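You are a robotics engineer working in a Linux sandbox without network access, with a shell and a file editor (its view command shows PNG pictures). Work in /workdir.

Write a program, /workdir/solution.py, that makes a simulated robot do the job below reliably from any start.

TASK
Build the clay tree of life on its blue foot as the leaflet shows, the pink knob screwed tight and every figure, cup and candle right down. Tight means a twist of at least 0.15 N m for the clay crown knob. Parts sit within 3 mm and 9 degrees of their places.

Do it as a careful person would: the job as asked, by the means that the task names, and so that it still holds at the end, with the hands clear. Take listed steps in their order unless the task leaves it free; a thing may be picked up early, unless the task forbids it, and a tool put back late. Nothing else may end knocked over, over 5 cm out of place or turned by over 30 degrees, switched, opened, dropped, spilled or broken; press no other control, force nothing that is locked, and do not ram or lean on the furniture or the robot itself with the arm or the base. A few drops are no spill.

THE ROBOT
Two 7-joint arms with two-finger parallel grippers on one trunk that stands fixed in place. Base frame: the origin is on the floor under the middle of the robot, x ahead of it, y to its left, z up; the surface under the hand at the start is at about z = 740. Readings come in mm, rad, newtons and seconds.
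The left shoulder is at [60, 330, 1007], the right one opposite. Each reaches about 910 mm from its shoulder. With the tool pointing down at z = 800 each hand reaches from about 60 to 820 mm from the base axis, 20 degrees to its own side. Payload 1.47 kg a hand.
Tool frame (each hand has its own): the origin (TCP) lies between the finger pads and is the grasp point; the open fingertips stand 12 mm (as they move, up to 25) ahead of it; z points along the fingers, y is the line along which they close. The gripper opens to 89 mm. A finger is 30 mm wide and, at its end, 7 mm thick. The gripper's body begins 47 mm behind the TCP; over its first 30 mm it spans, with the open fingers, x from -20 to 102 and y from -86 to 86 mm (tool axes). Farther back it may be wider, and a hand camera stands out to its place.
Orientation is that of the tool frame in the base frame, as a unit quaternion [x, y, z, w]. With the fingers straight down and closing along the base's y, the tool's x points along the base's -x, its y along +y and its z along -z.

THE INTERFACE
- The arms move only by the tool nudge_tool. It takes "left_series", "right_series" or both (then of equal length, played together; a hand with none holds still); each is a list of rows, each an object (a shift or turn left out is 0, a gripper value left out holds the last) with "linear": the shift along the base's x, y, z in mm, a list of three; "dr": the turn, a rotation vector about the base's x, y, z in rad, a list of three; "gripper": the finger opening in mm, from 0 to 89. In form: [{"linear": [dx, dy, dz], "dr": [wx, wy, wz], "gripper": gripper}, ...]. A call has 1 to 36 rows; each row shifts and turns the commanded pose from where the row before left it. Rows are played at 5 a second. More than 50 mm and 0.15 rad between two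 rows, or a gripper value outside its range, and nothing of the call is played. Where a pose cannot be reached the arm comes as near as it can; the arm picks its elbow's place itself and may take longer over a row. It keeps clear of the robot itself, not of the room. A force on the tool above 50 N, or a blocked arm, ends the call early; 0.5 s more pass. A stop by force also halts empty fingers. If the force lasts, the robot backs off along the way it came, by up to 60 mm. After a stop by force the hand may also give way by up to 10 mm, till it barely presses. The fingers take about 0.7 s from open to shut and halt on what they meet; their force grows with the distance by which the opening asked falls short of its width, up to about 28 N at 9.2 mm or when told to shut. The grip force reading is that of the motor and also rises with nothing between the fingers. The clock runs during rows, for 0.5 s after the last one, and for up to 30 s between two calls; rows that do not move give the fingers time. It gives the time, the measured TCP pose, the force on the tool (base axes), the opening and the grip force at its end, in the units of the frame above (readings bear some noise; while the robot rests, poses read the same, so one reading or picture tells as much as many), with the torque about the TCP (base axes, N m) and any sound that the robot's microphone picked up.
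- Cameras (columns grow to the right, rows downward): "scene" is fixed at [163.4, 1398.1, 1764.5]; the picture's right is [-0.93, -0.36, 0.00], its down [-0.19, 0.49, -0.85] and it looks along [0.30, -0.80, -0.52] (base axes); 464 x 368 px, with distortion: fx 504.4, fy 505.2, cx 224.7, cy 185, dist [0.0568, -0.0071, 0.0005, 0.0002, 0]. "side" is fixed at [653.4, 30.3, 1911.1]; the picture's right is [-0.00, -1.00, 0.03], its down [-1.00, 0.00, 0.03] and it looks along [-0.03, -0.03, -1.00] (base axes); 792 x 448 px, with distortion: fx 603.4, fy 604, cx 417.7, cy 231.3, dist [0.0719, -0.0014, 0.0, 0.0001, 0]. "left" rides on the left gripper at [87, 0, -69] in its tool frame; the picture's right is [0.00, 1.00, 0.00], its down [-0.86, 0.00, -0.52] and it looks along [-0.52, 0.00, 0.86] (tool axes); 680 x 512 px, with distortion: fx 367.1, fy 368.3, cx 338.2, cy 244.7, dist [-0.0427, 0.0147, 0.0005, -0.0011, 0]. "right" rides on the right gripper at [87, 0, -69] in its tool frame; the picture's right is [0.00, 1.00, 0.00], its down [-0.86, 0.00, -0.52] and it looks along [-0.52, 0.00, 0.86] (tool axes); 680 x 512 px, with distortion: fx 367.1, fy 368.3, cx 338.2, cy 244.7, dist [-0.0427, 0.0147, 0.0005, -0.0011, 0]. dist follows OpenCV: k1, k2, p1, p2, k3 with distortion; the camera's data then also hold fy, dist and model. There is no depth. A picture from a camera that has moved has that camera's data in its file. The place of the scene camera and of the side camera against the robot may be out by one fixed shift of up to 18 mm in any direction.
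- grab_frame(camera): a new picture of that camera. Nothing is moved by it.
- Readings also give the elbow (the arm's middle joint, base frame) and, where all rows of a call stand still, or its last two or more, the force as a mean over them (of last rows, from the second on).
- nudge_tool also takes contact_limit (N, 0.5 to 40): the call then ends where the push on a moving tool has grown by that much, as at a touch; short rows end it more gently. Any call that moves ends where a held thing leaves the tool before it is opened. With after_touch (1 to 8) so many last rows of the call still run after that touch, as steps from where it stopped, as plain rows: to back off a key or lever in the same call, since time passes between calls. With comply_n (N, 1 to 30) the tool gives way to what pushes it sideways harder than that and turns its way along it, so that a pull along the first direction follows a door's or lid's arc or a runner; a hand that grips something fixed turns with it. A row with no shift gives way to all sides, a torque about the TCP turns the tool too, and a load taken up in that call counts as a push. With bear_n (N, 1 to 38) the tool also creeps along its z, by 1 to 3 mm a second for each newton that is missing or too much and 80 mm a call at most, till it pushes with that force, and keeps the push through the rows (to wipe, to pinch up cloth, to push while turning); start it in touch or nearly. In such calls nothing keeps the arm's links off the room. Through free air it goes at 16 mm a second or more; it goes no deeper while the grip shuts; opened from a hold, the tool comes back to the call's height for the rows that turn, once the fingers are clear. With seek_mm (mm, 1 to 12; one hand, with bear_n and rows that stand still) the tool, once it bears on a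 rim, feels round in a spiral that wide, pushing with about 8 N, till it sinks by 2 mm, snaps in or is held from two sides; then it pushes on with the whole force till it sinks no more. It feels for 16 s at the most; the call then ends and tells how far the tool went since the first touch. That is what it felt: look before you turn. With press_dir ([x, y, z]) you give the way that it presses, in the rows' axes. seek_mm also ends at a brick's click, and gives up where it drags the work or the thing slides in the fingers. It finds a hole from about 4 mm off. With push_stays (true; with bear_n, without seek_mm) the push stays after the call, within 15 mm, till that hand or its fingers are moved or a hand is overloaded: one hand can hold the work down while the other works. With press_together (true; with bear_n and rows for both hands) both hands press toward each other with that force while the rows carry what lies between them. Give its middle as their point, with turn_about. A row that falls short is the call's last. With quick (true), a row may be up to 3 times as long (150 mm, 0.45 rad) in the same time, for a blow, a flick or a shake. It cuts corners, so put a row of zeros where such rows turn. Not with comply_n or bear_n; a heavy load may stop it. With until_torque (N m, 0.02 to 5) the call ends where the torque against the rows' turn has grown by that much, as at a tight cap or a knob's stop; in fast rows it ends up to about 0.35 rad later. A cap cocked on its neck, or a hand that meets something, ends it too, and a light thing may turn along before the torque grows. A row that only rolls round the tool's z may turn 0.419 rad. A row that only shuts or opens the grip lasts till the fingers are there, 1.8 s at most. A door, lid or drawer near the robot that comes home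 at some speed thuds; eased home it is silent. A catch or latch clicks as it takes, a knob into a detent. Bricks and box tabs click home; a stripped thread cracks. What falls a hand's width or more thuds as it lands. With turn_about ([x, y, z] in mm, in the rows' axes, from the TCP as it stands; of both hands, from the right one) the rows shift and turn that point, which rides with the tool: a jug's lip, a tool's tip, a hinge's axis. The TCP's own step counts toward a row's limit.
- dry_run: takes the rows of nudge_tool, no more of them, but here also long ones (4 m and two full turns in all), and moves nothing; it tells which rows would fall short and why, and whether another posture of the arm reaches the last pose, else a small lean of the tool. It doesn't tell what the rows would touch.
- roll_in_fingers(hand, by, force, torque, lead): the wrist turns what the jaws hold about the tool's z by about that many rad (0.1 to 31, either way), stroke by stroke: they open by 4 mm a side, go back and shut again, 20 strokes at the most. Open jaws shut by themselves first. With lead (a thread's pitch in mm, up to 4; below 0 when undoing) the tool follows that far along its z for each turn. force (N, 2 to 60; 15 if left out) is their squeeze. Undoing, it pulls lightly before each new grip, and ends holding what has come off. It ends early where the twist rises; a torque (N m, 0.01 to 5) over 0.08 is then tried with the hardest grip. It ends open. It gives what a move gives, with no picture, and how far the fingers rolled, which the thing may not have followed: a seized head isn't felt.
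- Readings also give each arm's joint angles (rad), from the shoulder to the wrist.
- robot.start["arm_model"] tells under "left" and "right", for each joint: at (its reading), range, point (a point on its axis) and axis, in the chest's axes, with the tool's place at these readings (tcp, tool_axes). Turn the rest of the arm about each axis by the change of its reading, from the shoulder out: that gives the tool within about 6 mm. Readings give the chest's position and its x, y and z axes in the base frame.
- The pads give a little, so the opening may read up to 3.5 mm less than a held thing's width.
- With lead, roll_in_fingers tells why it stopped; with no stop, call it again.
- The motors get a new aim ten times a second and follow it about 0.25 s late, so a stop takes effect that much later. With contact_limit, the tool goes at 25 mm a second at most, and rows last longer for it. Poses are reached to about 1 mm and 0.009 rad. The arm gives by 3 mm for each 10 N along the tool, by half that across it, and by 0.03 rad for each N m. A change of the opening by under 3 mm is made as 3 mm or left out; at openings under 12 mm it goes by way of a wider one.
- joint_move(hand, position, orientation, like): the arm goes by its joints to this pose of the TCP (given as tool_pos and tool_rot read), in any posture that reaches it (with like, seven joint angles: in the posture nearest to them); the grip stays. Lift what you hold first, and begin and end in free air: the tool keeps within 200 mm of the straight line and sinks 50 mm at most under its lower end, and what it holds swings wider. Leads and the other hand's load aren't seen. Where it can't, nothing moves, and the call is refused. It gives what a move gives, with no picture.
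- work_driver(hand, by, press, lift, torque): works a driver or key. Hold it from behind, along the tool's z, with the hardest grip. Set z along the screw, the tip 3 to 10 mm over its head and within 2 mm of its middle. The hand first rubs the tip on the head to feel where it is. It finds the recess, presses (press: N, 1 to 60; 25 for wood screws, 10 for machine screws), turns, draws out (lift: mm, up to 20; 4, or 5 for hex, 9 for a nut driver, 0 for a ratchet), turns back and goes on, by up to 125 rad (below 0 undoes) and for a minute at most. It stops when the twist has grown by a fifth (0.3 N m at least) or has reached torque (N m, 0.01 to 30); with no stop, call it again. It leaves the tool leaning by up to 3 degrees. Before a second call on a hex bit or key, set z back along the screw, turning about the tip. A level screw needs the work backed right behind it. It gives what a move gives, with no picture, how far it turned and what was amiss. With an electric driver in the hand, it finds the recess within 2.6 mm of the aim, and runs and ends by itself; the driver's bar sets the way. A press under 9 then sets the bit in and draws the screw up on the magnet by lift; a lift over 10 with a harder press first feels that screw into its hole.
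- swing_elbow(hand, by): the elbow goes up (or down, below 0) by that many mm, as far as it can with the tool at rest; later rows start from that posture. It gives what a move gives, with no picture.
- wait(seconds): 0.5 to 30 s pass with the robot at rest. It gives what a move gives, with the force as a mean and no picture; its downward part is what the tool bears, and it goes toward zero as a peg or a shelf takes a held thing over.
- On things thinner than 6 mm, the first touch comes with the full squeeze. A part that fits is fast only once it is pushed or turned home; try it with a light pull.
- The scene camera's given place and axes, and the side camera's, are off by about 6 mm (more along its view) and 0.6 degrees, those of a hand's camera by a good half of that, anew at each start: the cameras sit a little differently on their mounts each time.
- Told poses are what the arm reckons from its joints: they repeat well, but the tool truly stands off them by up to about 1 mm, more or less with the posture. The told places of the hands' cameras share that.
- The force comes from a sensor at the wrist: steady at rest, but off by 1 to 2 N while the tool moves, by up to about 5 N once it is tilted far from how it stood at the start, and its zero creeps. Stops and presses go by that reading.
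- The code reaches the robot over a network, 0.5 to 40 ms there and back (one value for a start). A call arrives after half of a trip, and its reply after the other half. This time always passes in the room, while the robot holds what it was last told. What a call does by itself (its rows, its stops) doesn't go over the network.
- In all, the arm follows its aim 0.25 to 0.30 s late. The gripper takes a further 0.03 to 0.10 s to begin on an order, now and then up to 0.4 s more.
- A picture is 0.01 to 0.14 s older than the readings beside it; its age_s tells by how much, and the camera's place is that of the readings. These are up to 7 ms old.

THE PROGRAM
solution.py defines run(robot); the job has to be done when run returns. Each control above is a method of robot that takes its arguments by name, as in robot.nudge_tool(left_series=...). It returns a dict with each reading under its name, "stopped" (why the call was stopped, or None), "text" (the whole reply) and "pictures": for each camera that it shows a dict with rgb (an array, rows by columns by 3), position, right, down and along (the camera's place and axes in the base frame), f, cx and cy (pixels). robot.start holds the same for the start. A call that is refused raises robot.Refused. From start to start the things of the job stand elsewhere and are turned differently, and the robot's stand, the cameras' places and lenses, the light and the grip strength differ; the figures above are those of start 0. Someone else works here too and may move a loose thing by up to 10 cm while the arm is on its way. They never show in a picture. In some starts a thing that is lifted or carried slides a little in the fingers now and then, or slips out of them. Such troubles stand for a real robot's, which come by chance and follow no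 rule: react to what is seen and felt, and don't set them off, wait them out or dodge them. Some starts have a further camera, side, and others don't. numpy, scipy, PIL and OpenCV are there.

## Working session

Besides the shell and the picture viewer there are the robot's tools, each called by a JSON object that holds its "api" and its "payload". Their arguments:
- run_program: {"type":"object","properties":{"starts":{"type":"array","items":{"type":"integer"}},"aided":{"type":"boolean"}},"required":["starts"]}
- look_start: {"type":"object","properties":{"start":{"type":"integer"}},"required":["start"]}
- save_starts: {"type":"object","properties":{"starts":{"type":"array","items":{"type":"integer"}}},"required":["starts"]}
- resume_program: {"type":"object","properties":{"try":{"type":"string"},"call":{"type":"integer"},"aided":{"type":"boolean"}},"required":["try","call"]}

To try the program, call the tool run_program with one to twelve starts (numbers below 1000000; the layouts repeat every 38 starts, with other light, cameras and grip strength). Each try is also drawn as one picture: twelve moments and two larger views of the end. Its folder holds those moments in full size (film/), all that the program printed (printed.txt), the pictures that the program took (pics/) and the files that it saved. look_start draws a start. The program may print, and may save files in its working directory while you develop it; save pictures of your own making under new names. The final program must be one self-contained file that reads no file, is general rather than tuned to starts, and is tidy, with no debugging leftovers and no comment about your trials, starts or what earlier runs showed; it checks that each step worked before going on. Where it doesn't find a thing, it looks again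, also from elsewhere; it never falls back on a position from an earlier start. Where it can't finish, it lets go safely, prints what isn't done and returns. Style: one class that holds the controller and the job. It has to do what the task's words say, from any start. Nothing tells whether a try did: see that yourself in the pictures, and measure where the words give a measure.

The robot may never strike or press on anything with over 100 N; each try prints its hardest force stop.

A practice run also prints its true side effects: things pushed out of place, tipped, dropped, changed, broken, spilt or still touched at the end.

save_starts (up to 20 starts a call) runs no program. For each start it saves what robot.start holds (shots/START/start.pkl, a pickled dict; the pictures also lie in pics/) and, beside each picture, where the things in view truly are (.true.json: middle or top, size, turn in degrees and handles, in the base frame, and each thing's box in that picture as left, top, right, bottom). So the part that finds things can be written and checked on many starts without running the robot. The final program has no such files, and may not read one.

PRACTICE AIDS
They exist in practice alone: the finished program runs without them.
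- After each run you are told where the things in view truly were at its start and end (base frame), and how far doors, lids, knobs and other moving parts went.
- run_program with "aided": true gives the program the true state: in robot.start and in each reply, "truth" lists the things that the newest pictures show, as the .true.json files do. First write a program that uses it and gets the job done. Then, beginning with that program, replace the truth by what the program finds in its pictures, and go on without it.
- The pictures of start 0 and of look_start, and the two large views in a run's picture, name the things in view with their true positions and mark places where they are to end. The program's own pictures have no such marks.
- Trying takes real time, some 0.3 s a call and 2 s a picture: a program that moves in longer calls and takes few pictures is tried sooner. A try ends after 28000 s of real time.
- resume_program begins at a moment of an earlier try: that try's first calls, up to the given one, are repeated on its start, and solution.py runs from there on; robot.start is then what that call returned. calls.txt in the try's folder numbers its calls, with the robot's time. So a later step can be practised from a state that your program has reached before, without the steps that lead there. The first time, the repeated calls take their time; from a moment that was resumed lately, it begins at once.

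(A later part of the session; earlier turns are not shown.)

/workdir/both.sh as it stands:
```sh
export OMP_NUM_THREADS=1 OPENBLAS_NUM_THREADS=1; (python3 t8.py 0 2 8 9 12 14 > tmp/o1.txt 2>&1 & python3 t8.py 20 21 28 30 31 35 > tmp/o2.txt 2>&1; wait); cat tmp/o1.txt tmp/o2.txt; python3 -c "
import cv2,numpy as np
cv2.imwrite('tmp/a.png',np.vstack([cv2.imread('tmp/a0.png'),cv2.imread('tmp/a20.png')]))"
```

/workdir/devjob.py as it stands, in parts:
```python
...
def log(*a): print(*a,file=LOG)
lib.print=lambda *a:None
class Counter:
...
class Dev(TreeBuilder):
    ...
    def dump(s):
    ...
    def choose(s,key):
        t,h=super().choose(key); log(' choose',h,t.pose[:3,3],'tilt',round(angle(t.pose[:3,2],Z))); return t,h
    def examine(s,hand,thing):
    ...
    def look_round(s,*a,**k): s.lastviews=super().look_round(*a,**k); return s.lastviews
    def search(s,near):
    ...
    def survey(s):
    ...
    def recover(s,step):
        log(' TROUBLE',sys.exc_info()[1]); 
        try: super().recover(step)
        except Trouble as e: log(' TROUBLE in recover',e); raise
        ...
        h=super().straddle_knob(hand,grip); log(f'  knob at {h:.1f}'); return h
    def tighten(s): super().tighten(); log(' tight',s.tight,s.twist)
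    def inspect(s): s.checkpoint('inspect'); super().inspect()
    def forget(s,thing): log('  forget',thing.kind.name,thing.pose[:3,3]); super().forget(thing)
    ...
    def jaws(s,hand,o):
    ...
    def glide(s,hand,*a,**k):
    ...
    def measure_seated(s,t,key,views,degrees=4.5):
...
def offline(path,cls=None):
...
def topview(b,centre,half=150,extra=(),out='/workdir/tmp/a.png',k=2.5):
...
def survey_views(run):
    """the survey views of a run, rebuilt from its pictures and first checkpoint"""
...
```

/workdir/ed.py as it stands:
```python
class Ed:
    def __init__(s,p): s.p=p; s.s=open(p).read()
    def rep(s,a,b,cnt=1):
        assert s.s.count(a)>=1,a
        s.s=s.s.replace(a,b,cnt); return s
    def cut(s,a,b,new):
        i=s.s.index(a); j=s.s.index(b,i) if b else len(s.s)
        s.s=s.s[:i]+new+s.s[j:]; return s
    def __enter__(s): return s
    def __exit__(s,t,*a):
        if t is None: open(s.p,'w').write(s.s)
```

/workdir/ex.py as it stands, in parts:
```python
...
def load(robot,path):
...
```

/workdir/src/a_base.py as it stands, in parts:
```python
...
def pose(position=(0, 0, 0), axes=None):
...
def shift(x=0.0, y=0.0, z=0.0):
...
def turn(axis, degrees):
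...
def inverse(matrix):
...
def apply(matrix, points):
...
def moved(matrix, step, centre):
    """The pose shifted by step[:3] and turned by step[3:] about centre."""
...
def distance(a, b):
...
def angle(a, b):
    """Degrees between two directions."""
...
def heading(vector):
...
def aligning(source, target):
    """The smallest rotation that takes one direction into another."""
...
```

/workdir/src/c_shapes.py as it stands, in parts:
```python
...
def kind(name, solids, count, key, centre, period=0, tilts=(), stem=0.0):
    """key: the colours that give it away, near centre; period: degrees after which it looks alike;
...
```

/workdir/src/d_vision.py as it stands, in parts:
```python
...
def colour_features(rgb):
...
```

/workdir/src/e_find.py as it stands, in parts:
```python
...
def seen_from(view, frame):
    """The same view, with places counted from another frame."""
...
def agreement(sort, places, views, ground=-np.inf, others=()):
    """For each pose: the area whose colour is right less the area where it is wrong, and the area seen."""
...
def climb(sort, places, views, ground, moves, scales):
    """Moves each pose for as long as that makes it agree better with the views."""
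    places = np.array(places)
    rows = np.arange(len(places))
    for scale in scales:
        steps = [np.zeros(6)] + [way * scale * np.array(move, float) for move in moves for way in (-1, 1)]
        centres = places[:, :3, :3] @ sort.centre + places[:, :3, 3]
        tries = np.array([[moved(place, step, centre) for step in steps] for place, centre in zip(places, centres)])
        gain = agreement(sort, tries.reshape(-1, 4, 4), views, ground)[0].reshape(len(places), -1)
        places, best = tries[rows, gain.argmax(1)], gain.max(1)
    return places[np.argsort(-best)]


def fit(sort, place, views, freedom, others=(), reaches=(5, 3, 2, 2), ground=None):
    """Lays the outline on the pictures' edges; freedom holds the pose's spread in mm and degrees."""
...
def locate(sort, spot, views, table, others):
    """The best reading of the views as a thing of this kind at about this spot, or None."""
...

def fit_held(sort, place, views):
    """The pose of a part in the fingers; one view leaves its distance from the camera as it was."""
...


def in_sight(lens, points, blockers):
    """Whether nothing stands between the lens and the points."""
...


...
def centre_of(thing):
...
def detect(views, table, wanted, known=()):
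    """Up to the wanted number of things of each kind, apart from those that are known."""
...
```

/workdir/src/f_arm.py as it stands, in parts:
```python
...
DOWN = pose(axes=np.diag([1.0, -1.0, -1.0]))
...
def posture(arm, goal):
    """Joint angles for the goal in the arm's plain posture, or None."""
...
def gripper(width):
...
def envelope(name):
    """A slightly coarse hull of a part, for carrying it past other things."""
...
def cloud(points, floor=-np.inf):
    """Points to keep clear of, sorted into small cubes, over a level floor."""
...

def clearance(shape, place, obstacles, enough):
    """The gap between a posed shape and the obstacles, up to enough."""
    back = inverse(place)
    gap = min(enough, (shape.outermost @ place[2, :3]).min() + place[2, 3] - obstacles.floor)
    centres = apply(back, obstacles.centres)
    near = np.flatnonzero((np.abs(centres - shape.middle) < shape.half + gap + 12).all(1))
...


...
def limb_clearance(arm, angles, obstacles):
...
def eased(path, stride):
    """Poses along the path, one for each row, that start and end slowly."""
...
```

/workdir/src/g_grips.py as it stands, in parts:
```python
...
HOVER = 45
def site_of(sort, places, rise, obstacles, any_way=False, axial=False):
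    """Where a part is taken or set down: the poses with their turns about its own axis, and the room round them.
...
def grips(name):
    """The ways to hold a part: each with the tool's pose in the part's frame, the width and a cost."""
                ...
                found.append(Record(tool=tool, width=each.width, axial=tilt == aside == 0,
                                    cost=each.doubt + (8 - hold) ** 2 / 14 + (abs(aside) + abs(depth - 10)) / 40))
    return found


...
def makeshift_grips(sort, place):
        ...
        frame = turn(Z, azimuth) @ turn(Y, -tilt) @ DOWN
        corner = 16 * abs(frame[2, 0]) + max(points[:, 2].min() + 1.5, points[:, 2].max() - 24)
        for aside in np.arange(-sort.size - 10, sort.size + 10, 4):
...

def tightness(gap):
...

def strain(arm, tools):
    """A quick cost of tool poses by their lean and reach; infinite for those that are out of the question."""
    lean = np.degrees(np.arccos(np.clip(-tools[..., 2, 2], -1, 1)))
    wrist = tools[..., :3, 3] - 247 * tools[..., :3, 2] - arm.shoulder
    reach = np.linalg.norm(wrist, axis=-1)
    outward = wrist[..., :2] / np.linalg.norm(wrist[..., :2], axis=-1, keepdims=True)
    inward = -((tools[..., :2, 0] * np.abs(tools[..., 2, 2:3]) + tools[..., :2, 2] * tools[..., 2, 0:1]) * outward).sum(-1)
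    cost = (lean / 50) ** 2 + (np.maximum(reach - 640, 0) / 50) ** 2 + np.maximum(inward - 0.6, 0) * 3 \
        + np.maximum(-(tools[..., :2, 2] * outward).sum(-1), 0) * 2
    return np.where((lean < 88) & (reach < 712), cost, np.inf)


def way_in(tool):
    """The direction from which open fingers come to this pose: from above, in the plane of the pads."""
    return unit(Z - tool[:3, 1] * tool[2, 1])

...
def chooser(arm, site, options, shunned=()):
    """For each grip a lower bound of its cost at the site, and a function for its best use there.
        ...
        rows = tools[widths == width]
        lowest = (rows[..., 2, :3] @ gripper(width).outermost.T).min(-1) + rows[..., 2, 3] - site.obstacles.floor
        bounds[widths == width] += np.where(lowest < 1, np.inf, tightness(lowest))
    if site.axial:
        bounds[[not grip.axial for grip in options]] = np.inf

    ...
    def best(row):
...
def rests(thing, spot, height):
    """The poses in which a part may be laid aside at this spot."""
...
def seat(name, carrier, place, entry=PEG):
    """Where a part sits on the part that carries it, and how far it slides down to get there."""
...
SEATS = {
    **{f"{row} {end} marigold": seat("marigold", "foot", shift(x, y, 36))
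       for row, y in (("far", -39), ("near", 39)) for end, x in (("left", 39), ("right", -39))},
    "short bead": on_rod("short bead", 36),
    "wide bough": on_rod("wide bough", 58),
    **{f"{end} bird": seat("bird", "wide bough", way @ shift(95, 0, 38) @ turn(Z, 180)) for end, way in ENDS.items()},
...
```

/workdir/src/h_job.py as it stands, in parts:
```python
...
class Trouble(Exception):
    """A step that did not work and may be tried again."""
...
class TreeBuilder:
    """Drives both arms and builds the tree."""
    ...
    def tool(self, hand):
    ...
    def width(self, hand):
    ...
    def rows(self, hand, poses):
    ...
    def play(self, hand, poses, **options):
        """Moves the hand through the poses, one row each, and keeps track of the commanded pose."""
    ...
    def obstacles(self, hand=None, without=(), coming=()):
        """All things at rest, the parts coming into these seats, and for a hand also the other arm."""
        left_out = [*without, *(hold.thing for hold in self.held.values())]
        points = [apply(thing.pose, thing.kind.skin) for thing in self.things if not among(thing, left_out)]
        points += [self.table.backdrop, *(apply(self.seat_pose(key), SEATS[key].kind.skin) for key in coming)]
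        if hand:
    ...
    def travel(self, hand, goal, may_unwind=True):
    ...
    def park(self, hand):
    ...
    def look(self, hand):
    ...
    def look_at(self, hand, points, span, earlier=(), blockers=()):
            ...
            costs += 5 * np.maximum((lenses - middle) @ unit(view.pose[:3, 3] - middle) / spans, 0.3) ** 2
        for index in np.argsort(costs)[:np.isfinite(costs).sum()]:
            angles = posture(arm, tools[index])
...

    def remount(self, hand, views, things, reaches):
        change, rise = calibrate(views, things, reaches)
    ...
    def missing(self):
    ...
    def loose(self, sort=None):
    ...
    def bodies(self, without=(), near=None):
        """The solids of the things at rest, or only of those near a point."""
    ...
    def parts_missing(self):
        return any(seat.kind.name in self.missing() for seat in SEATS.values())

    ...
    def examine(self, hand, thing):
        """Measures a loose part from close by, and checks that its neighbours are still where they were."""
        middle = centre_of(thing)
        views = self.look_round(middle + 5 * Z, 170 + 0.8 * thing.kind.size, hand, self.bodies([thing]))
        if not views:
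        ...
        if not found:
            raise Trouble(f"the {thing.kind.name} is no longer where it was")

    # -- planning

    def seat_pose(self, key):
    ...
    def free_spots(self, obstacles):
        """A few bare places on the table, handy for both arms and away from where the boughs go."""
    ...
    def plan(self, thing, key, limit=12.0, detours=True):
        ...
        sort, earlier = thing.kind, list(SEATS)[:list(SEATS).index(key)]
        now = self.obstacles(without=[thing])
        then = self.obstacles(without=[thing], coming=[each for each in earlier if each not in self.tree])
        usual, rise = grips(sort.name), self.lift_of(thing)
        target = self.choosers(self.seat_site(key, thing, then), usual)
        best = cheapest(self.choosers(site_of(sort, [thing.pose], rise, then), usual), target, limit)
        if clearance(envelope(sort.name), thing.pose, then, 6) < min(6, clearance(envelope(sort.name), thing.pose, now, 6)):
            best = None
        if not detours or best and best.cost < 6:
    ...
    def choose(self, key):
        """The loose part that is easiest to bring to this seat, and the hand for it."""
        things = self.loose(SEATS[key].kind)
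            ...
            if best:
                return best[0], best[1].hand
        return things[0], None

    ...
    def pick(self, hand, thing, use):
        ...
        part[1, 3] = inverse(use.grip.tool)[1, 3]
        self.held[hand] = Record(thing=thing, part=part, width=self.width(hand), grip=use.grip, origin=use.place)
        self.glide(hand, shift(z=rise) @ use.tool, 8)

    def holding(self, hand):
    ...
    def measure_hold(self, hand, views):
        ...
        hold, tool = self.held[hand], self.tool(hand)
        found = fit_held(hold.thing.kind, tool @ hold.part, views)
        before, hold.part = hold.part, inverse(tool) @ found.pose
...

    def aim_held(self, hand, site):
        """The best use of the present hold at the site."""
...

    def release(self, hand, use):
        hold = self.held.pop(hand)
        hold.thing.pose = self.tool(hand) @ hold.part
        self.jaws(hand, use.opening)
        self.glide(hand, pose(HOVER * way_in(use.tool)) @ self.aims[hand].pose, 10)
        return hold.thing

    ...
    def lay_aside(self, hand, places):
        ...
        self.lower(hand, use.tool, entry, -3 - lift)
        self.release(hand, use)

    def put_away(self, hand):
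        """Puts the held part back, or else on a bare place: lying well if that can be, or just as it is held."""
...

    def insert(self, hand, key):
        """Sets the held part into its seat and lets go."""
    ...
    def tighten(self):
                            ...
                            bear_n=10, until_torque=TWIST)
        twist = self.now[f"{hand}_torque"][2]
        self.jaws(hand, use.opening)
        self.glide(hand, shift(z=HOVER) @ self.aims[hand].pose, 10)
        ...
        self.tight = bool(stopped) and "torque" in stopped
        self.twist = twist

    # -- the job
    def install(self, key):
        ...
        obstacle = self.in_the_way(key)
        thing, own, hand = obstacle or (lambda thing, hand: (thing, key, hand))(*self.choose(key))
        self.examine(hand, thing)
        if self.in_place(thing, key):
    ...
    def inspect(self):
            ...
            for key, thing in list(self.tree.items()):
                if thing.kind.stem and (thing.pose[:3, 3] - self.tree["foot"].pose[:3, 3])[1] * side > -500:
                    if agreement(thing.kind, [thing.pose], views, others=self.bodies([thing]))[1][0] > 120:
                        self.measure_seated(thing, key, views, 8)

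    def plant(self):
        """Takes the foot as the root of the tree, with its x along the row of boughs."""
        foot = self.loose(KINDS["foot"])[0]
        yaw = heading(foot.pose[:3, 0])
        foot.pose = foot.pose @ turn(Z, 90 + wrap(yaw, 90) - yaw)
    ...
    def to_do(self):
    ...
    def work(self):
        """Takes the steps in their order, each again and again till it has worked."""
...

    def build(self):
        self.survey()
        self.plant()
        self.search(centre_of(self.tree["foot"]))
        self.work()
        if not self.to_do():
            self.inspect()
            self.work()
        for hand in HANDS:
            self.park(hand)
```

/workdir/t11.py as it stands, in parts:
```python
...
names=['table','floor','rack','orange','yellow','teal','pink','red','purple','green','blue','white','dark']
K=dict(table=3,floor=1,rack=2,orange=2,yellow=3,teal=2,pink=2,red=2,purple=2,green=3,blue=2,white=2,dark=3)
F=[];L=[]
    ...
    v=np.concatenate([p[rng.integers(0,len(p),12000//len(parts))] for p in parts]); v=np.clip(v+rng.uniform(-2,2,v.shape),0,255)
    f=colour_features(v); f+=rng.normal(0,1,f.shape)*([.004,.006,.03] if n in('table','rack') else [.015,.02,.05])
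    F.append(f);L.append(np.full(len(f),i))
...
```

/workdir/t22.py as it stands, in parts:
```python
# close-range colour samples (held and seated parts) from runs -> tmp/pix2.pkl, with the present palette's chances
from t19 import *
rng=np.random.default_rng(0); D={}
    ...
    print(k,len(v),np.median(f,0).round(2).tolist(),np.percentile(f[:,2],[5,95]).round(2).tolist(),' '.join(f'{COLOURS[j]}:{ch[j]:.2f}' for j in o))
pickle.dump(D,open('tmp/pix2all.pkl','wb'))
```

```bash
cd /workdir && cp src/c_palette.py tmp/c_palette_old.py && python3 - <<'E'
import pickle,numpy as np
D=pickle.load(open('tmp/pix2all.pkl','rb'))
D={k:v for k,v in D.items() if k[1].startswith('hold') and k[0] not in('white','dark') and len(v)>1000}
pickle.dump(D,open('tmp/pix2.pkl','wb'))
from ed import Ed
with Ed('t11.py') as e:
    e.rep("orange=2,yellow=3,teal=2,pink=2,red=2,purple=2,green=3,blue=2","orange=3,yellow=3,teal=3,pink=3,red=3,purple=3,green=4,blue=3")
    e.rep("    f=colour_features(v); f+=","    if n in('orange','yellow','teal','pink','red','purple','green','blue'): v=v*np.where(rng.random((len(v),1))<.3,rng.uniform(.4,1,(len(v),1)),1)\n    f=colour_features(v); f+=")
with Ed('src/e_find.py') as e:
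    e.rep('''        tries = np.array([[moved(place, step, centre) for step in steps] for place, centre in zip(places, centres)])
''','''        frames = [turn(Z, heading(place[:3, 0]))[:3, :3] for place in places]
        tries = np.array([[moved(place, np.r_[frame @ step[:3], step[3:]], centre) for step in steps]
                          for place, centre, frame in zip(places, centres, frames)])
''')
E
python3 t11.py && python3 t22.py | grep hold && time bash both.sh
```

```text
table table:0.92 dark:0.03 rack:0.02
floor floor:0.94 orange:0.03 dark:0.02
rack rack:0.95 table:0.02 dark:0.01
orange orange:0.91 floor:0.04 dark:0.03
yellow yellow:0.95 dark:0.02 rack:0.01
teal teal:0.94 dark:0.03 green:0.01
pink pink:0.95 red:0.03 purple:0.00
red red:0.91 pink:0.03 floor:0.03
purple purple:0.94 blue:0.03 white:0.02
green green:0.96 dark:0.02 teal:0.01
blue blue:0.96 purple:0.02 dark:0.02
white white:0.88 dark:0.08 purple:0.01
dark dark:0.75 white:0.08 table:0.04
('blue', 'hold cup') 1957 [-0.18, 0.56, 3.66] [2.6, 3.98] blue:0.98 dark:0.01
('dark', 'hold bird') 333 [0.21, -0.27, 3.62] [3.38, 3.87] dark:0.94 yellow:0.02
('green', 'hold narrow bough') 2343 [-0.21, -0.79, 4.4] [3.47, 4.54] green:0.97 dark:0.02
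('green', 'hold wide bough') 5015 [-0.19, -0.82, 3.87] [3.0, 4.54] green:0.95 dark:0.02
('orange', 'hold marigold') 30490 [0.77, -0.73, 3.9] [3.07, 4.57] orange:0.77 red:0.08
('orange', 'hold sun') 1654 [0.79, -0.91, 4.32] [3.62, 4.83] orange:0.95 floor:0.05
('pink', 'hold bird') 1595 [1.02, 0.35, 4.0] [3.07, 4.51] pink:0.93 red:0.05
('pink', 'hold knob') 10706 [0.88, 0.22, 4.12] [3.07, 4.61] pink:0.95 red:0.04
('purple', 'hold tall bead') 2807 [0.46, 0.61, 4.16] [3.59, 4.74] purple:0.94 white:0.03
('red', 'hold short bead') 3970 [1.15, -0.28, 3.87] [3.55, 4.55] red:0.86 floor:0.07
('red', 'hold short candle') 3909 [1.18, -0.27, 3.76] [3.0, 4.24] red:0.98 pink:0.01
('teal', 'hold bird') 9399 [-0.31, -0.06, 4.1] [3.13, 4.81] teal:0.93 dark:0.04
('white', 'hold cup') 10966 [0.14, -0.2, 4.18] [3.07, 4.88] dark:0.52 white:0.44
('yellow', 'hold bird') 1341 [0.4, -1.38, 4.12] [3.76, 4.48] yellow:0.97 dark:0.02
('yellow', 'hold narrow bough') 334 [0.33, -1.18, 3.95] [3.29, 4.4] yellow:0.66 dark:0.18
('yellow', 'hold sun') 4593 [0.34, -1.34, 4.63] [3.93, 4.99] yellow:0.92 orange:0.03
0 time 40 24 missing []
2 time 37 24 missing []
8 time 39 24 missing []
9 time 38 24 missing []
12 time 38 24 missing []
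14 time 37 24 missing []
20 time 40 24 missing []
21 time 39 24 missing []
28 time 36 24 missing []
   marigold     [ 481. -169.  753.] t0 e0.59 c0.83 g665 [-1.3 -0.2  0. ] tilt 0
30 time 39 24 missing []
31 time 36 24 missing []
35 time 37 24 missing []
real	3m51.516s
user	7m12.545s
sys	0m1.004s
```

```bash
cd /workdir && cat > t21.py <<'E'
from devjob import *
for run in sys.argv[1:]:
    b,V=survey_views(run); T=detect(V,b.table,{k:v.count for k,v in KINDS.items()})
    print(run,len(T),[(t.kind.name,t.pose[:3,3].round(0).tolist(),round(t.edges,2),round(t.colour,2)) for t in T if t.edges<.6 or not t.kind.loose])
    R=[t for t in T if t.kind.name=='rack']
    rng=np.random.default_rng(0)
    for r in R+[t for t in T if t.kind.name in('foot','wide bough','narrow bough')]:
        errs=[]
        for _ in range(8):
            f=locate(r.kind,centre_of(r)[:2]+rng.uniform(-45,45,2),V,b.table,[])
            errs.append(round(distance(f.pose,r.pose)) if f else None)
        print(r.kind.name,errs)
E
OMP_NUM_THREADS=1 python3 t21.py runs/021_start0 & OMP_NUM_THREADS=1 python3 t21.py runs/021_start2; wait
```

```text
runs/021_start2 24 [('leaflet', [724.0, 114.0, 740.0], np.float64(0.93), np.float64(0.56)), ('rack', [468.0, 231.0, 740.0], np.float64(0.87), np.float64(0.86)), ('rack', [618.0, -354.0, 740.0], np.float64(0.85), np.float64(0.44)), ('foot', [500.0, -100.0, 740.0], np.float64(0.85), np.float64(0.7)), ('wide bough', [316.0, -188.0, 740.0], np.float64(0.93), np.float64(0.93)), ('narrow bough', [366.0, 161.0, 740.0], np.float64(0.9), np.float64(0.89))]
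rack [0, 0, 0, 0, 0, 0, 0, 0]
rack [0, 0, 0, 0, 0, 0, 0, 0]
foot [0, 0, 0, 0, 0, 0, 0, 0]
wide bough [None, 0, 0, None, 0, None, 0, None]
narrow bough [0, 0, 0, 0, 0, 0, 0, 0]
runs/021_start0 24 [('leaflet', [861.0, 213.0, 740.0], np.float64(0.89), np.float64(0.67)), ('rack', [650.0, 200.0, 740.0], np.float64(0.91), np.float64(0.93)), ('foot', [650.0, -100.0, 740.0], np.float64(0.87), np.float64(0.74)), ('rack', [695.0, -330.0, 740.0], np.float64(0.82), np.float64(0.5)), ('wide bough', [458.0, -130.0, 740.0], np.float64(0.89), np.float64(0.94)), ('narrow bough', [507.0, 252.0, 740.0], np.float64(0.89), np.float64(0.9))]
rack [0, 0, 0, 0, 0, 0, 0, 0]
rack [0, 0, 0, 0, 0, 0, 0, 0]
foot [0, 0, 0, 0, 0, 0, 0, 0]
wide bough [0, 0, None, 0, 0, 0, 0, 0]
narrow bough [0, 0, 0, 0, 0, 0, 0, None]
```

```bash
cd /workdir && python3 - <<'E'
from ed import Ed
with Ed('src/f_arm.py') as e:
    e.rep('''def clearance(shape, place, obstacles, enough):
    """The gap between a posed shape and the obstacles, up to enough."""
    back = inverse(place)
    gap = min(enough, (shape.outermost @ place[2, :3]).min() + place[2, 3] - obstacles.floor)
''','''def floor_gap(height):
    """What a height over the table is worth as a gap: the table is known better than the things on it."""
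    return np.minimum(4 * height - 5, height + 5)


def clearance(shape, place, obstacles, enough):
    """The gap between a posed shape and the obstacles, up to enough."""
    back = inverse(place)
    gap = min(enough, floor_gap((shape.outermost @ place[2, :3]).min() + place[2, 3] - obstacles.floor))
''')
with Ed('src/g_grips.py') as e:
    e.rep('''        lowest = (rows[..., 2, :3] @ gripper(width).outermost.T).min(-1) + rows[..., 2, 3] - site.obstacles.floor
        bounds[widths == width] += np.where(lowest < 1, np.inf, tightness(lowest))
''','''        lowest = (rows[..., 2, :3] @ gripper(width).outermost.T).min(-1) + rows[..., 2, 3]
        gap = floor_gap(lowest - site.obstacles.floor)
        bounds[widths == width] += np.where(gap < 1, np.inf, tightness(gap))
''')
    e.rep("(8 - hold) ** 2 / 14","(8 - hold) ** 2 / 10")
    e.rep("points[:, 2].min() + 1.5, points","points[:, 2].min() + 2, points")
    e.cut("def strain(arm, tools):","def way_in(",'''def strain(arm, tools):
    """A quick cost of tool poses by their lean and reach; infinite for those that are out of the question."""
    tips, forth, front = tools[..., :3, 3], tools[..., :3, 2], tools[..., :3, 0]
    lean = np.degrees(np.arccos(np.clip(-forth[..., 2], -1, 1)))
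    wrist = tips - 247 * forth - arm.shoulder
    reach = np.linalg.norm(wrist, axis=-1)
    outward = wrist[..., :2] / np.linalg.norm(wrist[..., :2], axis=-1, keepdims=True)
    inward = -((front[..., :2] * np.abs(forth[..., 2:]) + forth[..., :2] * front[..., 2:]) * outward).sum(-1)
    crossed = -np.sign(arm.shoulder[1]) * (tips[..., 1] - 100 * forth[..., 1])
    cost = ((lean / 50) ** 2 + (np.maximum(reach - 640, 0) / 50) ** 2 + (np.maximum(crossed - 120, 0) / 100) ** 2
            + 3 * np.maximum(inward - 0.6, 0) + 2 * np.maximum(-(forth[..., :2] * outward).sum(-1), 0))
    return np.where((lean < 88) & (reach < 712) & (crossed < 290), cost, np.inf)


''')
with Ed('src/e_find.py') as e:
    e.cut("def fit_held(","def in_sight(",'''def fit_in(frame, sort, place, views, freedom, reaches):
    """A fit whose freedom is given in the axes of a frame."""
    found = fit(sort, inverse(frame) @ place, [seen_from(view, frame) for view in views], freedom, reaches=reaches)
    found.pose = frame @ found.pose
    return found


def fit_held(sort, place, views, tool, lean):
    """The pose of a part in the fingers: about as expected, unless it has clearly slid along the pads.

    Only a second view tells much of its distance from the camera."""
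    lens, middle = views[0].pose[:3, 3], apply(place, sort.centre)
    steady = fit_in(pose(lens) @ aligning(Z, middle - lens), sort, place, views,
                    (3, 3, 0.1 if len(views) == 1 else 3, lean, lean, 2 * lean), (14, 10, 6, 4, 3, 2))
    if steady.edges > 0.75 and steady.colour > 0.5:
        return steady
    pivot = apply(tool, (0, 0, 12)) if sort.size > 60 else middle
    places = np.array([moved(place, np.r_[tool[:3, :3] @ (x, 0, z), np.radians(degrees) * tool[:3, 1]], pivot)
                       for x in range(-20, 21, 4) for z in range(-8, 25, 4) for degrees in range(-40, 41, 10)])
    starts = places[np.argsort(-agreement(sort, places, views)[0])[:40:8]]
    slid = max((fit_in(tool, sort, start, views, (4, 0.5, 4, lean, 10, lean), (9, 6, 4, 3, 2, 2)) for start in starts),
               key=merit_of)
    return slid if slid.edges > steady.edges + 0.1 and slid.colour > steady.colour - 0.05 else steady


''')
with Ed('src/h_job.py') as e:
    e.cut("        for index in np.argsort(costs)[:np.isfinite(costs).sum()]:","    def remount(",'''
        def usable(index):
            angles = posture(arm, tools[index])
            return (angles is not None and abs(angles[6]) < 2.7 and in_sight(lenses[index], points, blockers)
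                    and clearance(gripper(89), tools[index], obstacles, 25) > 24
                    and limb_clearance(arm, angles, obstacles) > 30)

        for index in itertools.islice(filter(usable, np.argsort(costs)[:np.isfinite(costs).sum()]), 0, 12, 5):
            with contextlib.suppress(Trouble):
                self.travel(hand, tools[index])
                self.jaws(hand, 89)
                return [self.look(hand)]
        return []

''')
    e.rep('''        middle = centre_of(thing)
        views = self.look_round(middle + 5 * Z''','''        middle, known = centre_of(thing), len(self.things)
        views = self.look_round(middle + 5 * Z''')
    e.rep('''            raise Trouble(f"the {thing.kind.name} is no longer where it was")
''','''            raise Trouble(f"the {thing.kind.name} is no longer where it was")
        if len(self.things) < known:
            raise Trouble(f"something near the {thing.kind.name} has been moved")
''')
    e.rep('''        now = self.obstacles(without=[thing])
        then = self.obstacles(without=[thing], coming=[each for each in earlier if each not in self.tree])
''','''        coming = [apply(self.seat_pose(each), SEATS[each].kind.skin) for each in earlier if each not in self.tree]
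        now, then = self.obstacles(without=[thing]), self.obstacles(without=[thing], coming=coming)
''')
    e.rep('''        if clearance(envelope(sort.name), thing.pose, then, 6) < min(6, clearance(envelope(sort.name), thing.pose, now, 6)):
''','''        if clearance(envelope(sort.name), thing.pose, cloud(coming), 6) < 6:
''')
    e.rep('''"""All things at rest, the parts coming into these seats, and for a hand also the other arm."""''','''"""All things at rest, the points of those that are yet to come, and for a hand also the other arm."""''')
    e.rep("        points += [self.table.backdrop, *(apply(self.seat_pose(key), SEATS[key].kind.skin) for key in coming)]","        points += [self.table.backdrop, *coming]")
    e.rep('''        self.held[hand] = Record(thing=thing, part=part, width=self.width(hand), grip=use.grip, origin=use.place)
''','''        self.held[hand] = Record(thing=thing, part=part, expected=part, width=self.width(hand), grip=use.grip,
                                 origin=use.place, lean=2 if abs(use.place[2, 2]) > 0.999 else 6)
''')
    e.cut("        found = fit_held(hold.thing.kind, tool @ hold.part, views)","    def aim_held(",'''        found = fit_held(hold.thing.kind, tool @ hold.expected, views, tool, hold.lean)
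        hold.part, ends = inverse(tool) @ found.pose, [(0, 0, -found.kind.stem), found.kind.centre]
        change = np.linalg.norm(apply(hold.part, ends) - apply(hold.expected, ends), axis=1).max()
        if found.edges > 0.45 and (len(views) > 1 or change > 5):
            hold.expected, hold.lean = hold.part, 2 if len(views) > 1 else 6
        return found.edges > 0.45 and change < 2.5

''')
    e.cut("    def put_away(self, hand):","    def insert(",'''    def let_down(self, hand, spot, yaw):
        """Lowers the hand at the spot till it or its load touches, and lets go there."""
        hold, attitude = self.held[hand], turn(Z, yaw) @ pose(axes=self.tool(hand)[:3, :3])
        corners = np.concatenate([gripper(round(hold.width)).outermost, apply(hold.part, hold.thing.kind.corners)])
        goal = shift(*spot, self.table.height - apply(attitude, corners)[:, 2].min()) @ attitude
        self.travel(hand, shift(z=30) @ goal)
        self.play(hand, eased([self.aims[hand].pose, shift(z=-15) @ goal], 3), contact_limit=3)
        self.release(hand, min(hold.width + 20, 89))

    def put_away(self, hand):
        """Puts the held part back, or else on a bare place: lying well if that can be, or just as it is held."""
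        hold, bare = self.held[hand], self.free_spots(self.obstacles())
        good = [rest for spot in bare for rest in rests(hold.thing, spot, self.table.height)]
        ways = [(self.lay_aside, [hold.origin]), (self.lay_aside, good),
                *((self.let_down, spot, yaw) for yaw in (0, 60, -60, 120, -120) for spot in bare)]
        for method, *arguments in ways:
            with contextlib.suppress(Trouble):
                if self.holding(hand):
                    method(hand, *arguments)

''')
    e.rep('''    def release(self, hand, use):
        hold = self.held.pop(hand)
        hold.thing.pose = self.tool(hand) @ hold.part
        self.jaws(hand, use.opening)
        self.glide(hand, pose(HOVER * way_in(use.tool)) @ self.aims[hand].pose, 10)
''','''    def release(self, hand, opening):
        hold = self.held.pop(hand)
        hold.thing.pose = self.tool(hand) @ hold.part
        self.jaws(hand, opening)
        self.glide(hand, pose(HOVER * way_in(self.tool(hand))) @ self.aims[hand].pose, 10)
''')
    e.rep("self.release(hand, use)","self.release(hand, use.opening)",2)
    e.rep('''        thing, own, hand = obstacle or (lambda thing, hand: (thing, key, hand))(*self.choose(key))
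''','''        thing, own, hand = obstacle or self.choose(key)
''')
    e.rep('''"""The loose part that is easiest to bring to this seat, and the hand for it."""''','''"""The loose part that is easiest to bring to this seat: with that seat and a hand."""''')
    e.rep('''                return best[0], best[1].hand
        return things[0], None''','''                return best[0], key, best[1].hand
        return things[0], key, None''')
    e.rep('''                if thing.kind.stem and (thing.pose[:3, 3] - self.tree["foot"].pose[:3, 3])[1] * side > -500:
                    if agreement(thing.kind, [thing.pose], views, others=self.bodies([thing]))[1][0] > 120:
                        self.measure_seated(thing, key, views, 8)
''','''                if thing.kind.stem and views and SEATS[key].carrier in self.tree \\
                        and agreement(thing.kind, [thing.pose], views, others=self.bodies([thing]))[1][0] > 120:
                    self.measure_seated(thing, key, views, 8)
''')
    e.rep("        twist = self.now[f\"{hand}_torque\"][2]\n","")
    e.rep("        self.twist = twist\n","")
    e.rep('''        foot = self.loose(KINDS["foot"])[0]
''','''        if "foot" in self.missing():
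            raise Trouble("the foot is not to be seen")
        foot = self.loose(KINDS["foot"])[0]
''')
    e.cut("    def build(self):",None,'''    def build(self):
        """Does the whole job, draws the hands back and tells what is left undone."""
        try:
            self.survey()
            self.search(np.r_[self.table.corners.mean(0), self.table.height])
            self.plant()
            self.work()
            if not self.to_do():
                self.inspect()
                self.work()
        except Trouble as trouble:
            print(f"Giving up: {trouble}")
        for hand in (*HANDS, *HANDS):
            with contextlib.suppress(Trouble):
                if self.holding(hand):
                    self.put_away(hand)
                self.park(hand)
        print(f"Not done: {', '.join(self.to_do())}" if self.to_do() else "The tree is built.")


def run(robot):
    TreeBuilder(robot).build()
''')
    e.rep('''        return any(seat.kind.name in self.missing() for seat in SEATS.values())''','''        return bool(self.missing().keys() - {"rack", "leaflet"})''')
with Ed('devjob.py') as e:
    e.rep("t,h=super().choose(key); log(' choose',h,t.pose[:3,3],'tilt',round(angle(t.pose[:3,2],Z))); return t,h","t,k,h=super().choose(key); log(' choose',h,t.pose[:3,3],'tilt',round(angle(t.pose[:3,2],Z))); return t,k,h")
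    e.rep("log(' tight',s.tight,s.twist)","log(' tight',s.tight)")
    e.rep("    def inspect(s)","    def let_down(s,hand,spot,yaw): log('  LET DOWN',spot,yaw); super().let_down(hand,spot,yaw)\n    def inspect(s)")
    e.rep("lib.print=lambda *a:None","lib.print=lambda *a:log('PRINT',*a)")
    e.rep("        log(' TROUBLE',sys.exc_info()[1]); \n","")
E
cat > build.py <<'E'
import glob
DOC='''"""Builds the clay tree of life on its foot.

The hand cameras find each part by laying a solid model of it on their pictures. For each seat, in the
leaflet's order, a grip is planned that suits both where the part lies and where it goes; a part that
allows none is first laid down in a better pose. Each part is measured before it is taken, in the fingers
and in its seat, and a step that has not worked is tried again.
"""
'''
import sys
out=DOC+''.join(open(f).read() for f in sorted(glob.glob('/workdir/src/*.py')))
open(sys.argv[1] if len(sys.argv)>1 else '/workdir/solution.py','w').write(out)
print(len(out.split('\n')),'lines; too long:',[i+1 for i,l in enumerate(out.split('\n')) if len(l)>120])
E
python3 build.py tmp/built.py; python3 - <<'E'
import pickle,glob
for f in sorted(glob.glob('/workdir/tmp/det*.pkl')):
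    print(f[13:],[P[:2,3].round(0).tolist() for n,P in pickle.load(open(f,'rb')) if n=='foot'],end='; ')
E
cat t15.py
```

```text
2206 lines; too long: [889]
det0.pkl [[650.0, -100.0]]; det12.pkl [[600.0, -51.0]]; det14.pkl [[650.0, -100.0]]; det2.pkl [[500.0, -100.0]]; det20.pkl [[501.0, -0.0]]; det21.pkl [[650.0, -50.0]]; det28.pkl [[599.0, -150.0]]; det30.pkl [[600.0, -101.0]]; det31.pkl [[500.0, 100.0]]; det35.pkl [[451.0, -51.0]]; det8.pkl [[601.0, 100.0]]; det9.pkl [[651.0, 50.0]]; # kinematic rehearsal of the whole plan on surveyed layouts
from devjob import *
import devjob
for S in map(int,sys.argv[1:]):
    b=offline('runs/013_start0/state42.pkl'); b.tree={}
    b.things=[Record(kind=KINDS[n],pose=P) for n,P in pickle.load(open(f'tmp/det{S}.pkl','rb'))]; b.plant(); f=b.tree['foot'].pose
    b.table.corners=np.float32([[f[0,3]+x,f[1,3]+y] for x,y in((-254,-644),(462,-644),(462,644),(-254,644))]); b.table.backdrop=backdrop(b.table)
    devjob.log=lambda *a:None; out=[]
    def note(key,t,p,t0):
        if not p or p.cost>4.8 or p.rest is not None or time.time()-t0>12: out.append(f"{key}[t{angle(t.pose[:3,2],Z):.0f}] "+(f"{p.hand[0]} w{p.pick.grip.width} {lean(p.pick.tool)}/{p.pick.gap:.0f} {lean(p.place.tool)}/{p.place.gap:.0f} c{p.cost:.1f}"+('' if p.rest is None else ' REST') if p else 'NONE')+f" {time.time()-t0:.0f}s")
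    for key in SEATS:
        if key=='wide bough':
            for t in b.loose():
                x,y=apply(inverse(f),centre_of(t))[:2]; keys=[k for k in SEATS if SEATS[k].kind is t.kind]
                if keys and keys[-1]!=key and abs(x)<230 and abs(y)<100:
                    t0=time.time(); p=b.plan(t,keys[-1])
                    if not p or p.rest is not None: note('CLEAR '+t.kind.name,t,p,t0); t.pose=p.rest if p else t.pose
        for k in range(4):
            t0=time.time(); t,h=b.choose(key); p=b.plan(t,key); note(key,t,p,t0)
            if p and p.rest is not None: t.pose=p.rest; continue
            if p and difference(t.kind,p.place.place,b.seat_pose(key))>5: t.pose=p.place.place; out.append('TURN'); continue
            break
        t.pose=b.seat_pose(key); b.tree[key]=t
    print(S,' | '.join(out),flush=True)
```

```bash
cd /workdir && export OMP_NUM_THREADS=1 OPENBLAS_NUM_THREADS=1; (python3 t15.py 0 2 8 9 12 14 > tmp/o1.txt 2>&1 & python3 t15.py 20 21 28 30 31 35 > tmp/o2.txt 2>&1; wait); cat tmp/o1.txt tmp/o2.txt; grep -A12 "== call 303" runs/021_start2/log.txt | cut -c1-170
```

```text
Traceback (most recent call last):
  File "/workdir/t15.py", line 19, in <module>
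    t0=time.time(); t,h=b.choose(key); p=b.plan(t,key); note(key,t,p,t0)
                    ^^^
ValueError: too many values to unpack (expected 2)
Traceback (most recent call last):
  File "/workdir/t15.py", line 19, in <module>
    t0=time.time(); t,h=b.choose(key); p=b.plan(t,key); note(key,t,p,t0)
                    ^^^
ValueError: too many values to unpack (expected 2)
== call 303 t438 cpu64 wall299 left bird
 choose left [379.7 275.9 747.2] tilt 80
 examine d [0.1 0.  1.3] rot1 e0.58 c0.38 n2
 plan left w10 pick 0/1 o81 place -1/4 c7.6 REST [376.3   0.6 750.6] t80
  shut to 0.0 F [-0.1  0.1 -0.2]
 TROUBLE the fingers did not close on the bird
== call 319 t474 cpu77 wall318 left bird
 choose right [379.7 276.  748.5] tilt 80
  forget narrow bough [365.9 160.7 739.6]
 examine d [ 1.9  0.8 -1.1] rot11 e0.72 c0.50 n2
 plan right w39 pick 30/2 o66 place 29/5 c6.7 REST [376.3   0.6 750.6] t80
   [330] joint_move 
  shut to 33.1 F [-1.4 -0.3  3.8]
```

```bash
cd /workdir && sed -i 's/t,h=b.choose(key)/t,_,h=b.choose(key)/' t15.py && export OMP_NUM_THREADS=1 OPENBLAS_NUM_THREADS=1; (python3 t15.py 0 2 8 9 12 14 > tmp/o1.txt 2>&1 & python3 t15.py 20 21 28 30 31 35 > tmp/o2.txt 2>&1; wait); cat tmp/o1.txt tmp/o2.txt; cat > t23.py <<'E'
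from devjob import *
b=offline('runs/021_start2/state303.pkl')
t=[t for t in b.loose(KINDS['bird']) if t.pose[1,3]>200][0]; print(t.pose.round(2)); print('up in own axes',t.pose[2,:3].round(2), 'lowest',apply(t.pose,t.kind.corners)[:,2].min()-b.table.height)
now=b.obstacles(without=[t]); site=site_of(t.kind,[t.pose],30,now); G=grips('bird')
for h in HANDS:
    c=chooser(b.arms[h],site,G); U=[c.best(i) for i in range(len(G))]
    print(h,[(u.grip.width,round(u.cost+u.grip.cost,1),round(u.gap,1),lean(u.tool)) for u in U if u][:10], np.isfinite(c.bounds).sum())
topview(b,centre_of(t),100)
E
python3 t23.py
```

```text
0 CLEAR sun[t93] r w74 15/8 15/6 c3.6 REST 5s | left bird[t80] l w40 50/8 -30/10 c7.2 4s | TURN | right bird[t81] l w40 -1/8 80/6 c5.9 0s | tall bead[t0] r w41 -20/10 -20/5 c1.1 12s
2 left bird[t84] l w49 15/8 -12/10 c3.5 REST 9s | right bird[t81] l w8 -15/1 -15/10 c10.1 REST 14s | right bird[t80] l w40 -1/9 80/8 c4.9 1s | tall bead[t0] r w41 20/10 20/5 c1.1 15s | sun[t94] l w55 15/9 15/7 c4.3 REST 10s
8 left bird[t91] l w40 3/8 -10/10 c4.4 REST 4s | left bird[t80] l w40 60/8 -20/8 c4.8 0s | right bird[t84] l w40 -15/3 13/10 c5.7 REST 10s | right bird[t80] l w40 50/9 -30/8 c6.2 4s | TURN | tall bead[t0] l w41 20/10 20/5 c1.3 17s | knob[t0] r w35 0/3 -0/2 c5.9 1s | sun[t93] l w57 17/9 17/9 c2.8 REST 8s
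9 near right marigold[t180] r w32 50/5 -27/3 c6.8 REST 23s | left bird[t81] l w39 30/6 29/10 c4.2 REST 10s | left bird[t80] l w40 50/9 -30/10 c6.1 5s | TURN | right bird[t81] l w49 15/6 18/9 c4.6 REST 16s | tall bead[t0] l w41 20/10 20/5 c1.1 12s | knob[t0] r w22 0/10 0/10 c0.7 REST 2s | sun[t94] l w57 -24/8 70/5 c6.1 2s
12 far right marigold[t0] l w33 10/10 10/3 c2.6 14s | near right marigold[t161] l w32 51/6 -17/10 c4.7 REST 15s | CLEAR bird[t80] r w40 1/9 1/10 c2.8 REST 5s | left bird[t80] r w40 -40/9 40/8 c6.3 4s | TURN | right bird[t94] l w40 64/6 -30/10 c9.2 7s | TURN | tall bead[t0] r w41 20/10 20/5 c1.1 13s
14 far right marigold[t0] r w33 10/9 10/8 c0.4 15s | CLEAR sun[t94] l w74 15/5 14/6 c3.8 REST 4s | left bird[t95] l w33 50/3 38/10 c6.6 REST 10s | left bird[t80] l w40 50/9 -30/10 c6.1 4s | TURN | right bird[t80] l w49 30/1 30/10 c6.8 REST 13s | right bird[t80] l w40 -1/9 80/8 c4.9 1s | lower right cup[t180] r w36 60/10 -11/9 c3.5 REST 33s | sun[t93] r w57 -33/9 60/6 c4.8 0s
20 CLEAR sun[t94] l w55 15/6 14/9 c4.5 REST 6s | CLEAR bird[t80] r w40 -2/7 -1/10 c3.8 REST 6s | left bird[t80] r w40 50/9 -30/6 c6.2 5s | right bird[t79] l w40 2/7 80/6 c5.8 0s | tall bead[t0] r w41 20/10 20/5 c1.1 14s
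21 near right marigold[t161] l w28 -15/8 46/10 c4.4 REST 19s | left bird[t79] l w40 49/9 -30/10 c7.1 4s | TURN | right bird[t79] l w40 49/4 -30/7 c6.2 6s | sun[t94] l w55 15/7 15/7 c3.7 REST 7s
28 far right marigold[t0] r w33 0/10 0/8 c0.2 15s | CLEAR bird[t94] l w40 5/7 -10/10 c4.6 REST 7s | left bird[t80] l w40 -20/9 60/10 c6.7 3s | TURN | right bird[t95] l w34 15/2 6/10 c5.2 REST 8s | right bird[t80] r w40 50/9 -30/6 c4.8 1s | lower right cup[t108] r w36 38/4 -70/9 c5.8 2s | sun[t93] l w74 15/7 16/5 c3.8 REST 8s
30 far right marigold[t0] l w33 10/10 10/2 c4.3 18s | near right marigold[t84] l w34 15/8 21/9 c3.8 REST 16s | left bird[t81] l w40 -15/7 -14/10 c4.7 REST 10s | left bird[t80] l w40 50/9 -30/10 c6.1 4s | TURN | right bird[t83] l w33 30/9 34/10 c4.0 REST 13s | right bird[t80] l w40 -1/10 80/8 c5.1 1s | tall bead[t0] r w41 20/10 20/5 c1.1 13s | sun[t93] l w57 17/8 17/5 c2.7 REST 8s
31 near right marigold[t162] l w33 -42/6 17/9 c2.4 REST 14s | left bird[t81] l w40 51/9 -30/8 c6.1 6s | right bird[t80] l w40 -1/7 -80/10 c6.5 5s | tall bead[t0] l w41 20/10 20/5 c1.3 25s
35 CLEAR sun[t94] l w57 6/4 7/9 c3.6 REST 5s | CLEAR long candle[t0] r w14 0/10 0/10 c0.0 REST 9s | left bird[t81] l w40 51/9 -30/8 c6.2 7s | right bird[t80] l w40 -1/6 80/6 c6.2 5s | tall bead[t0] r w41 20/10 20/5 c1.1 13s
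[[  0.9  -0.1  -0.5 379.7]
 [ -0.5   0.3  -0.8 275.9]
 [  0.2   1.    0.2 747.2]
 [  0.    0.    0.    1. ]]
up in own axes [0.2 1.  0.2] lowest -1.4050792994529502
left [] 105
right [] 77
```

View /workdir/tmp/a.png

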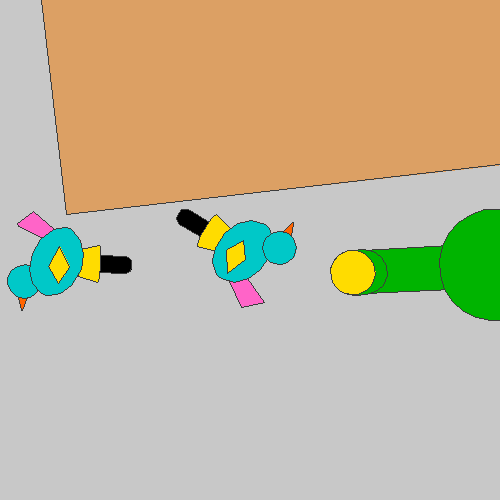

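```bash
cd /workdir && cat solution.py && ls src && tail -5 src/h_job.py
```

```text
import sys; sys.path.insert(0,'/workdir')
from devjob import *
def run(robot):
    steps(begin(robot),whole=True)
a_base.py
b_solids.py
c_palette.py
c_shapes.py
d_vision.py
e_find.py
f_arm.py
g_grips.py
h_job.py
        print(f"Not done: {', '.join(self.to_do())}" if self.to_do() else "The tree is built.")


def run(robot):
    TreeBuilder(robot).build()
```

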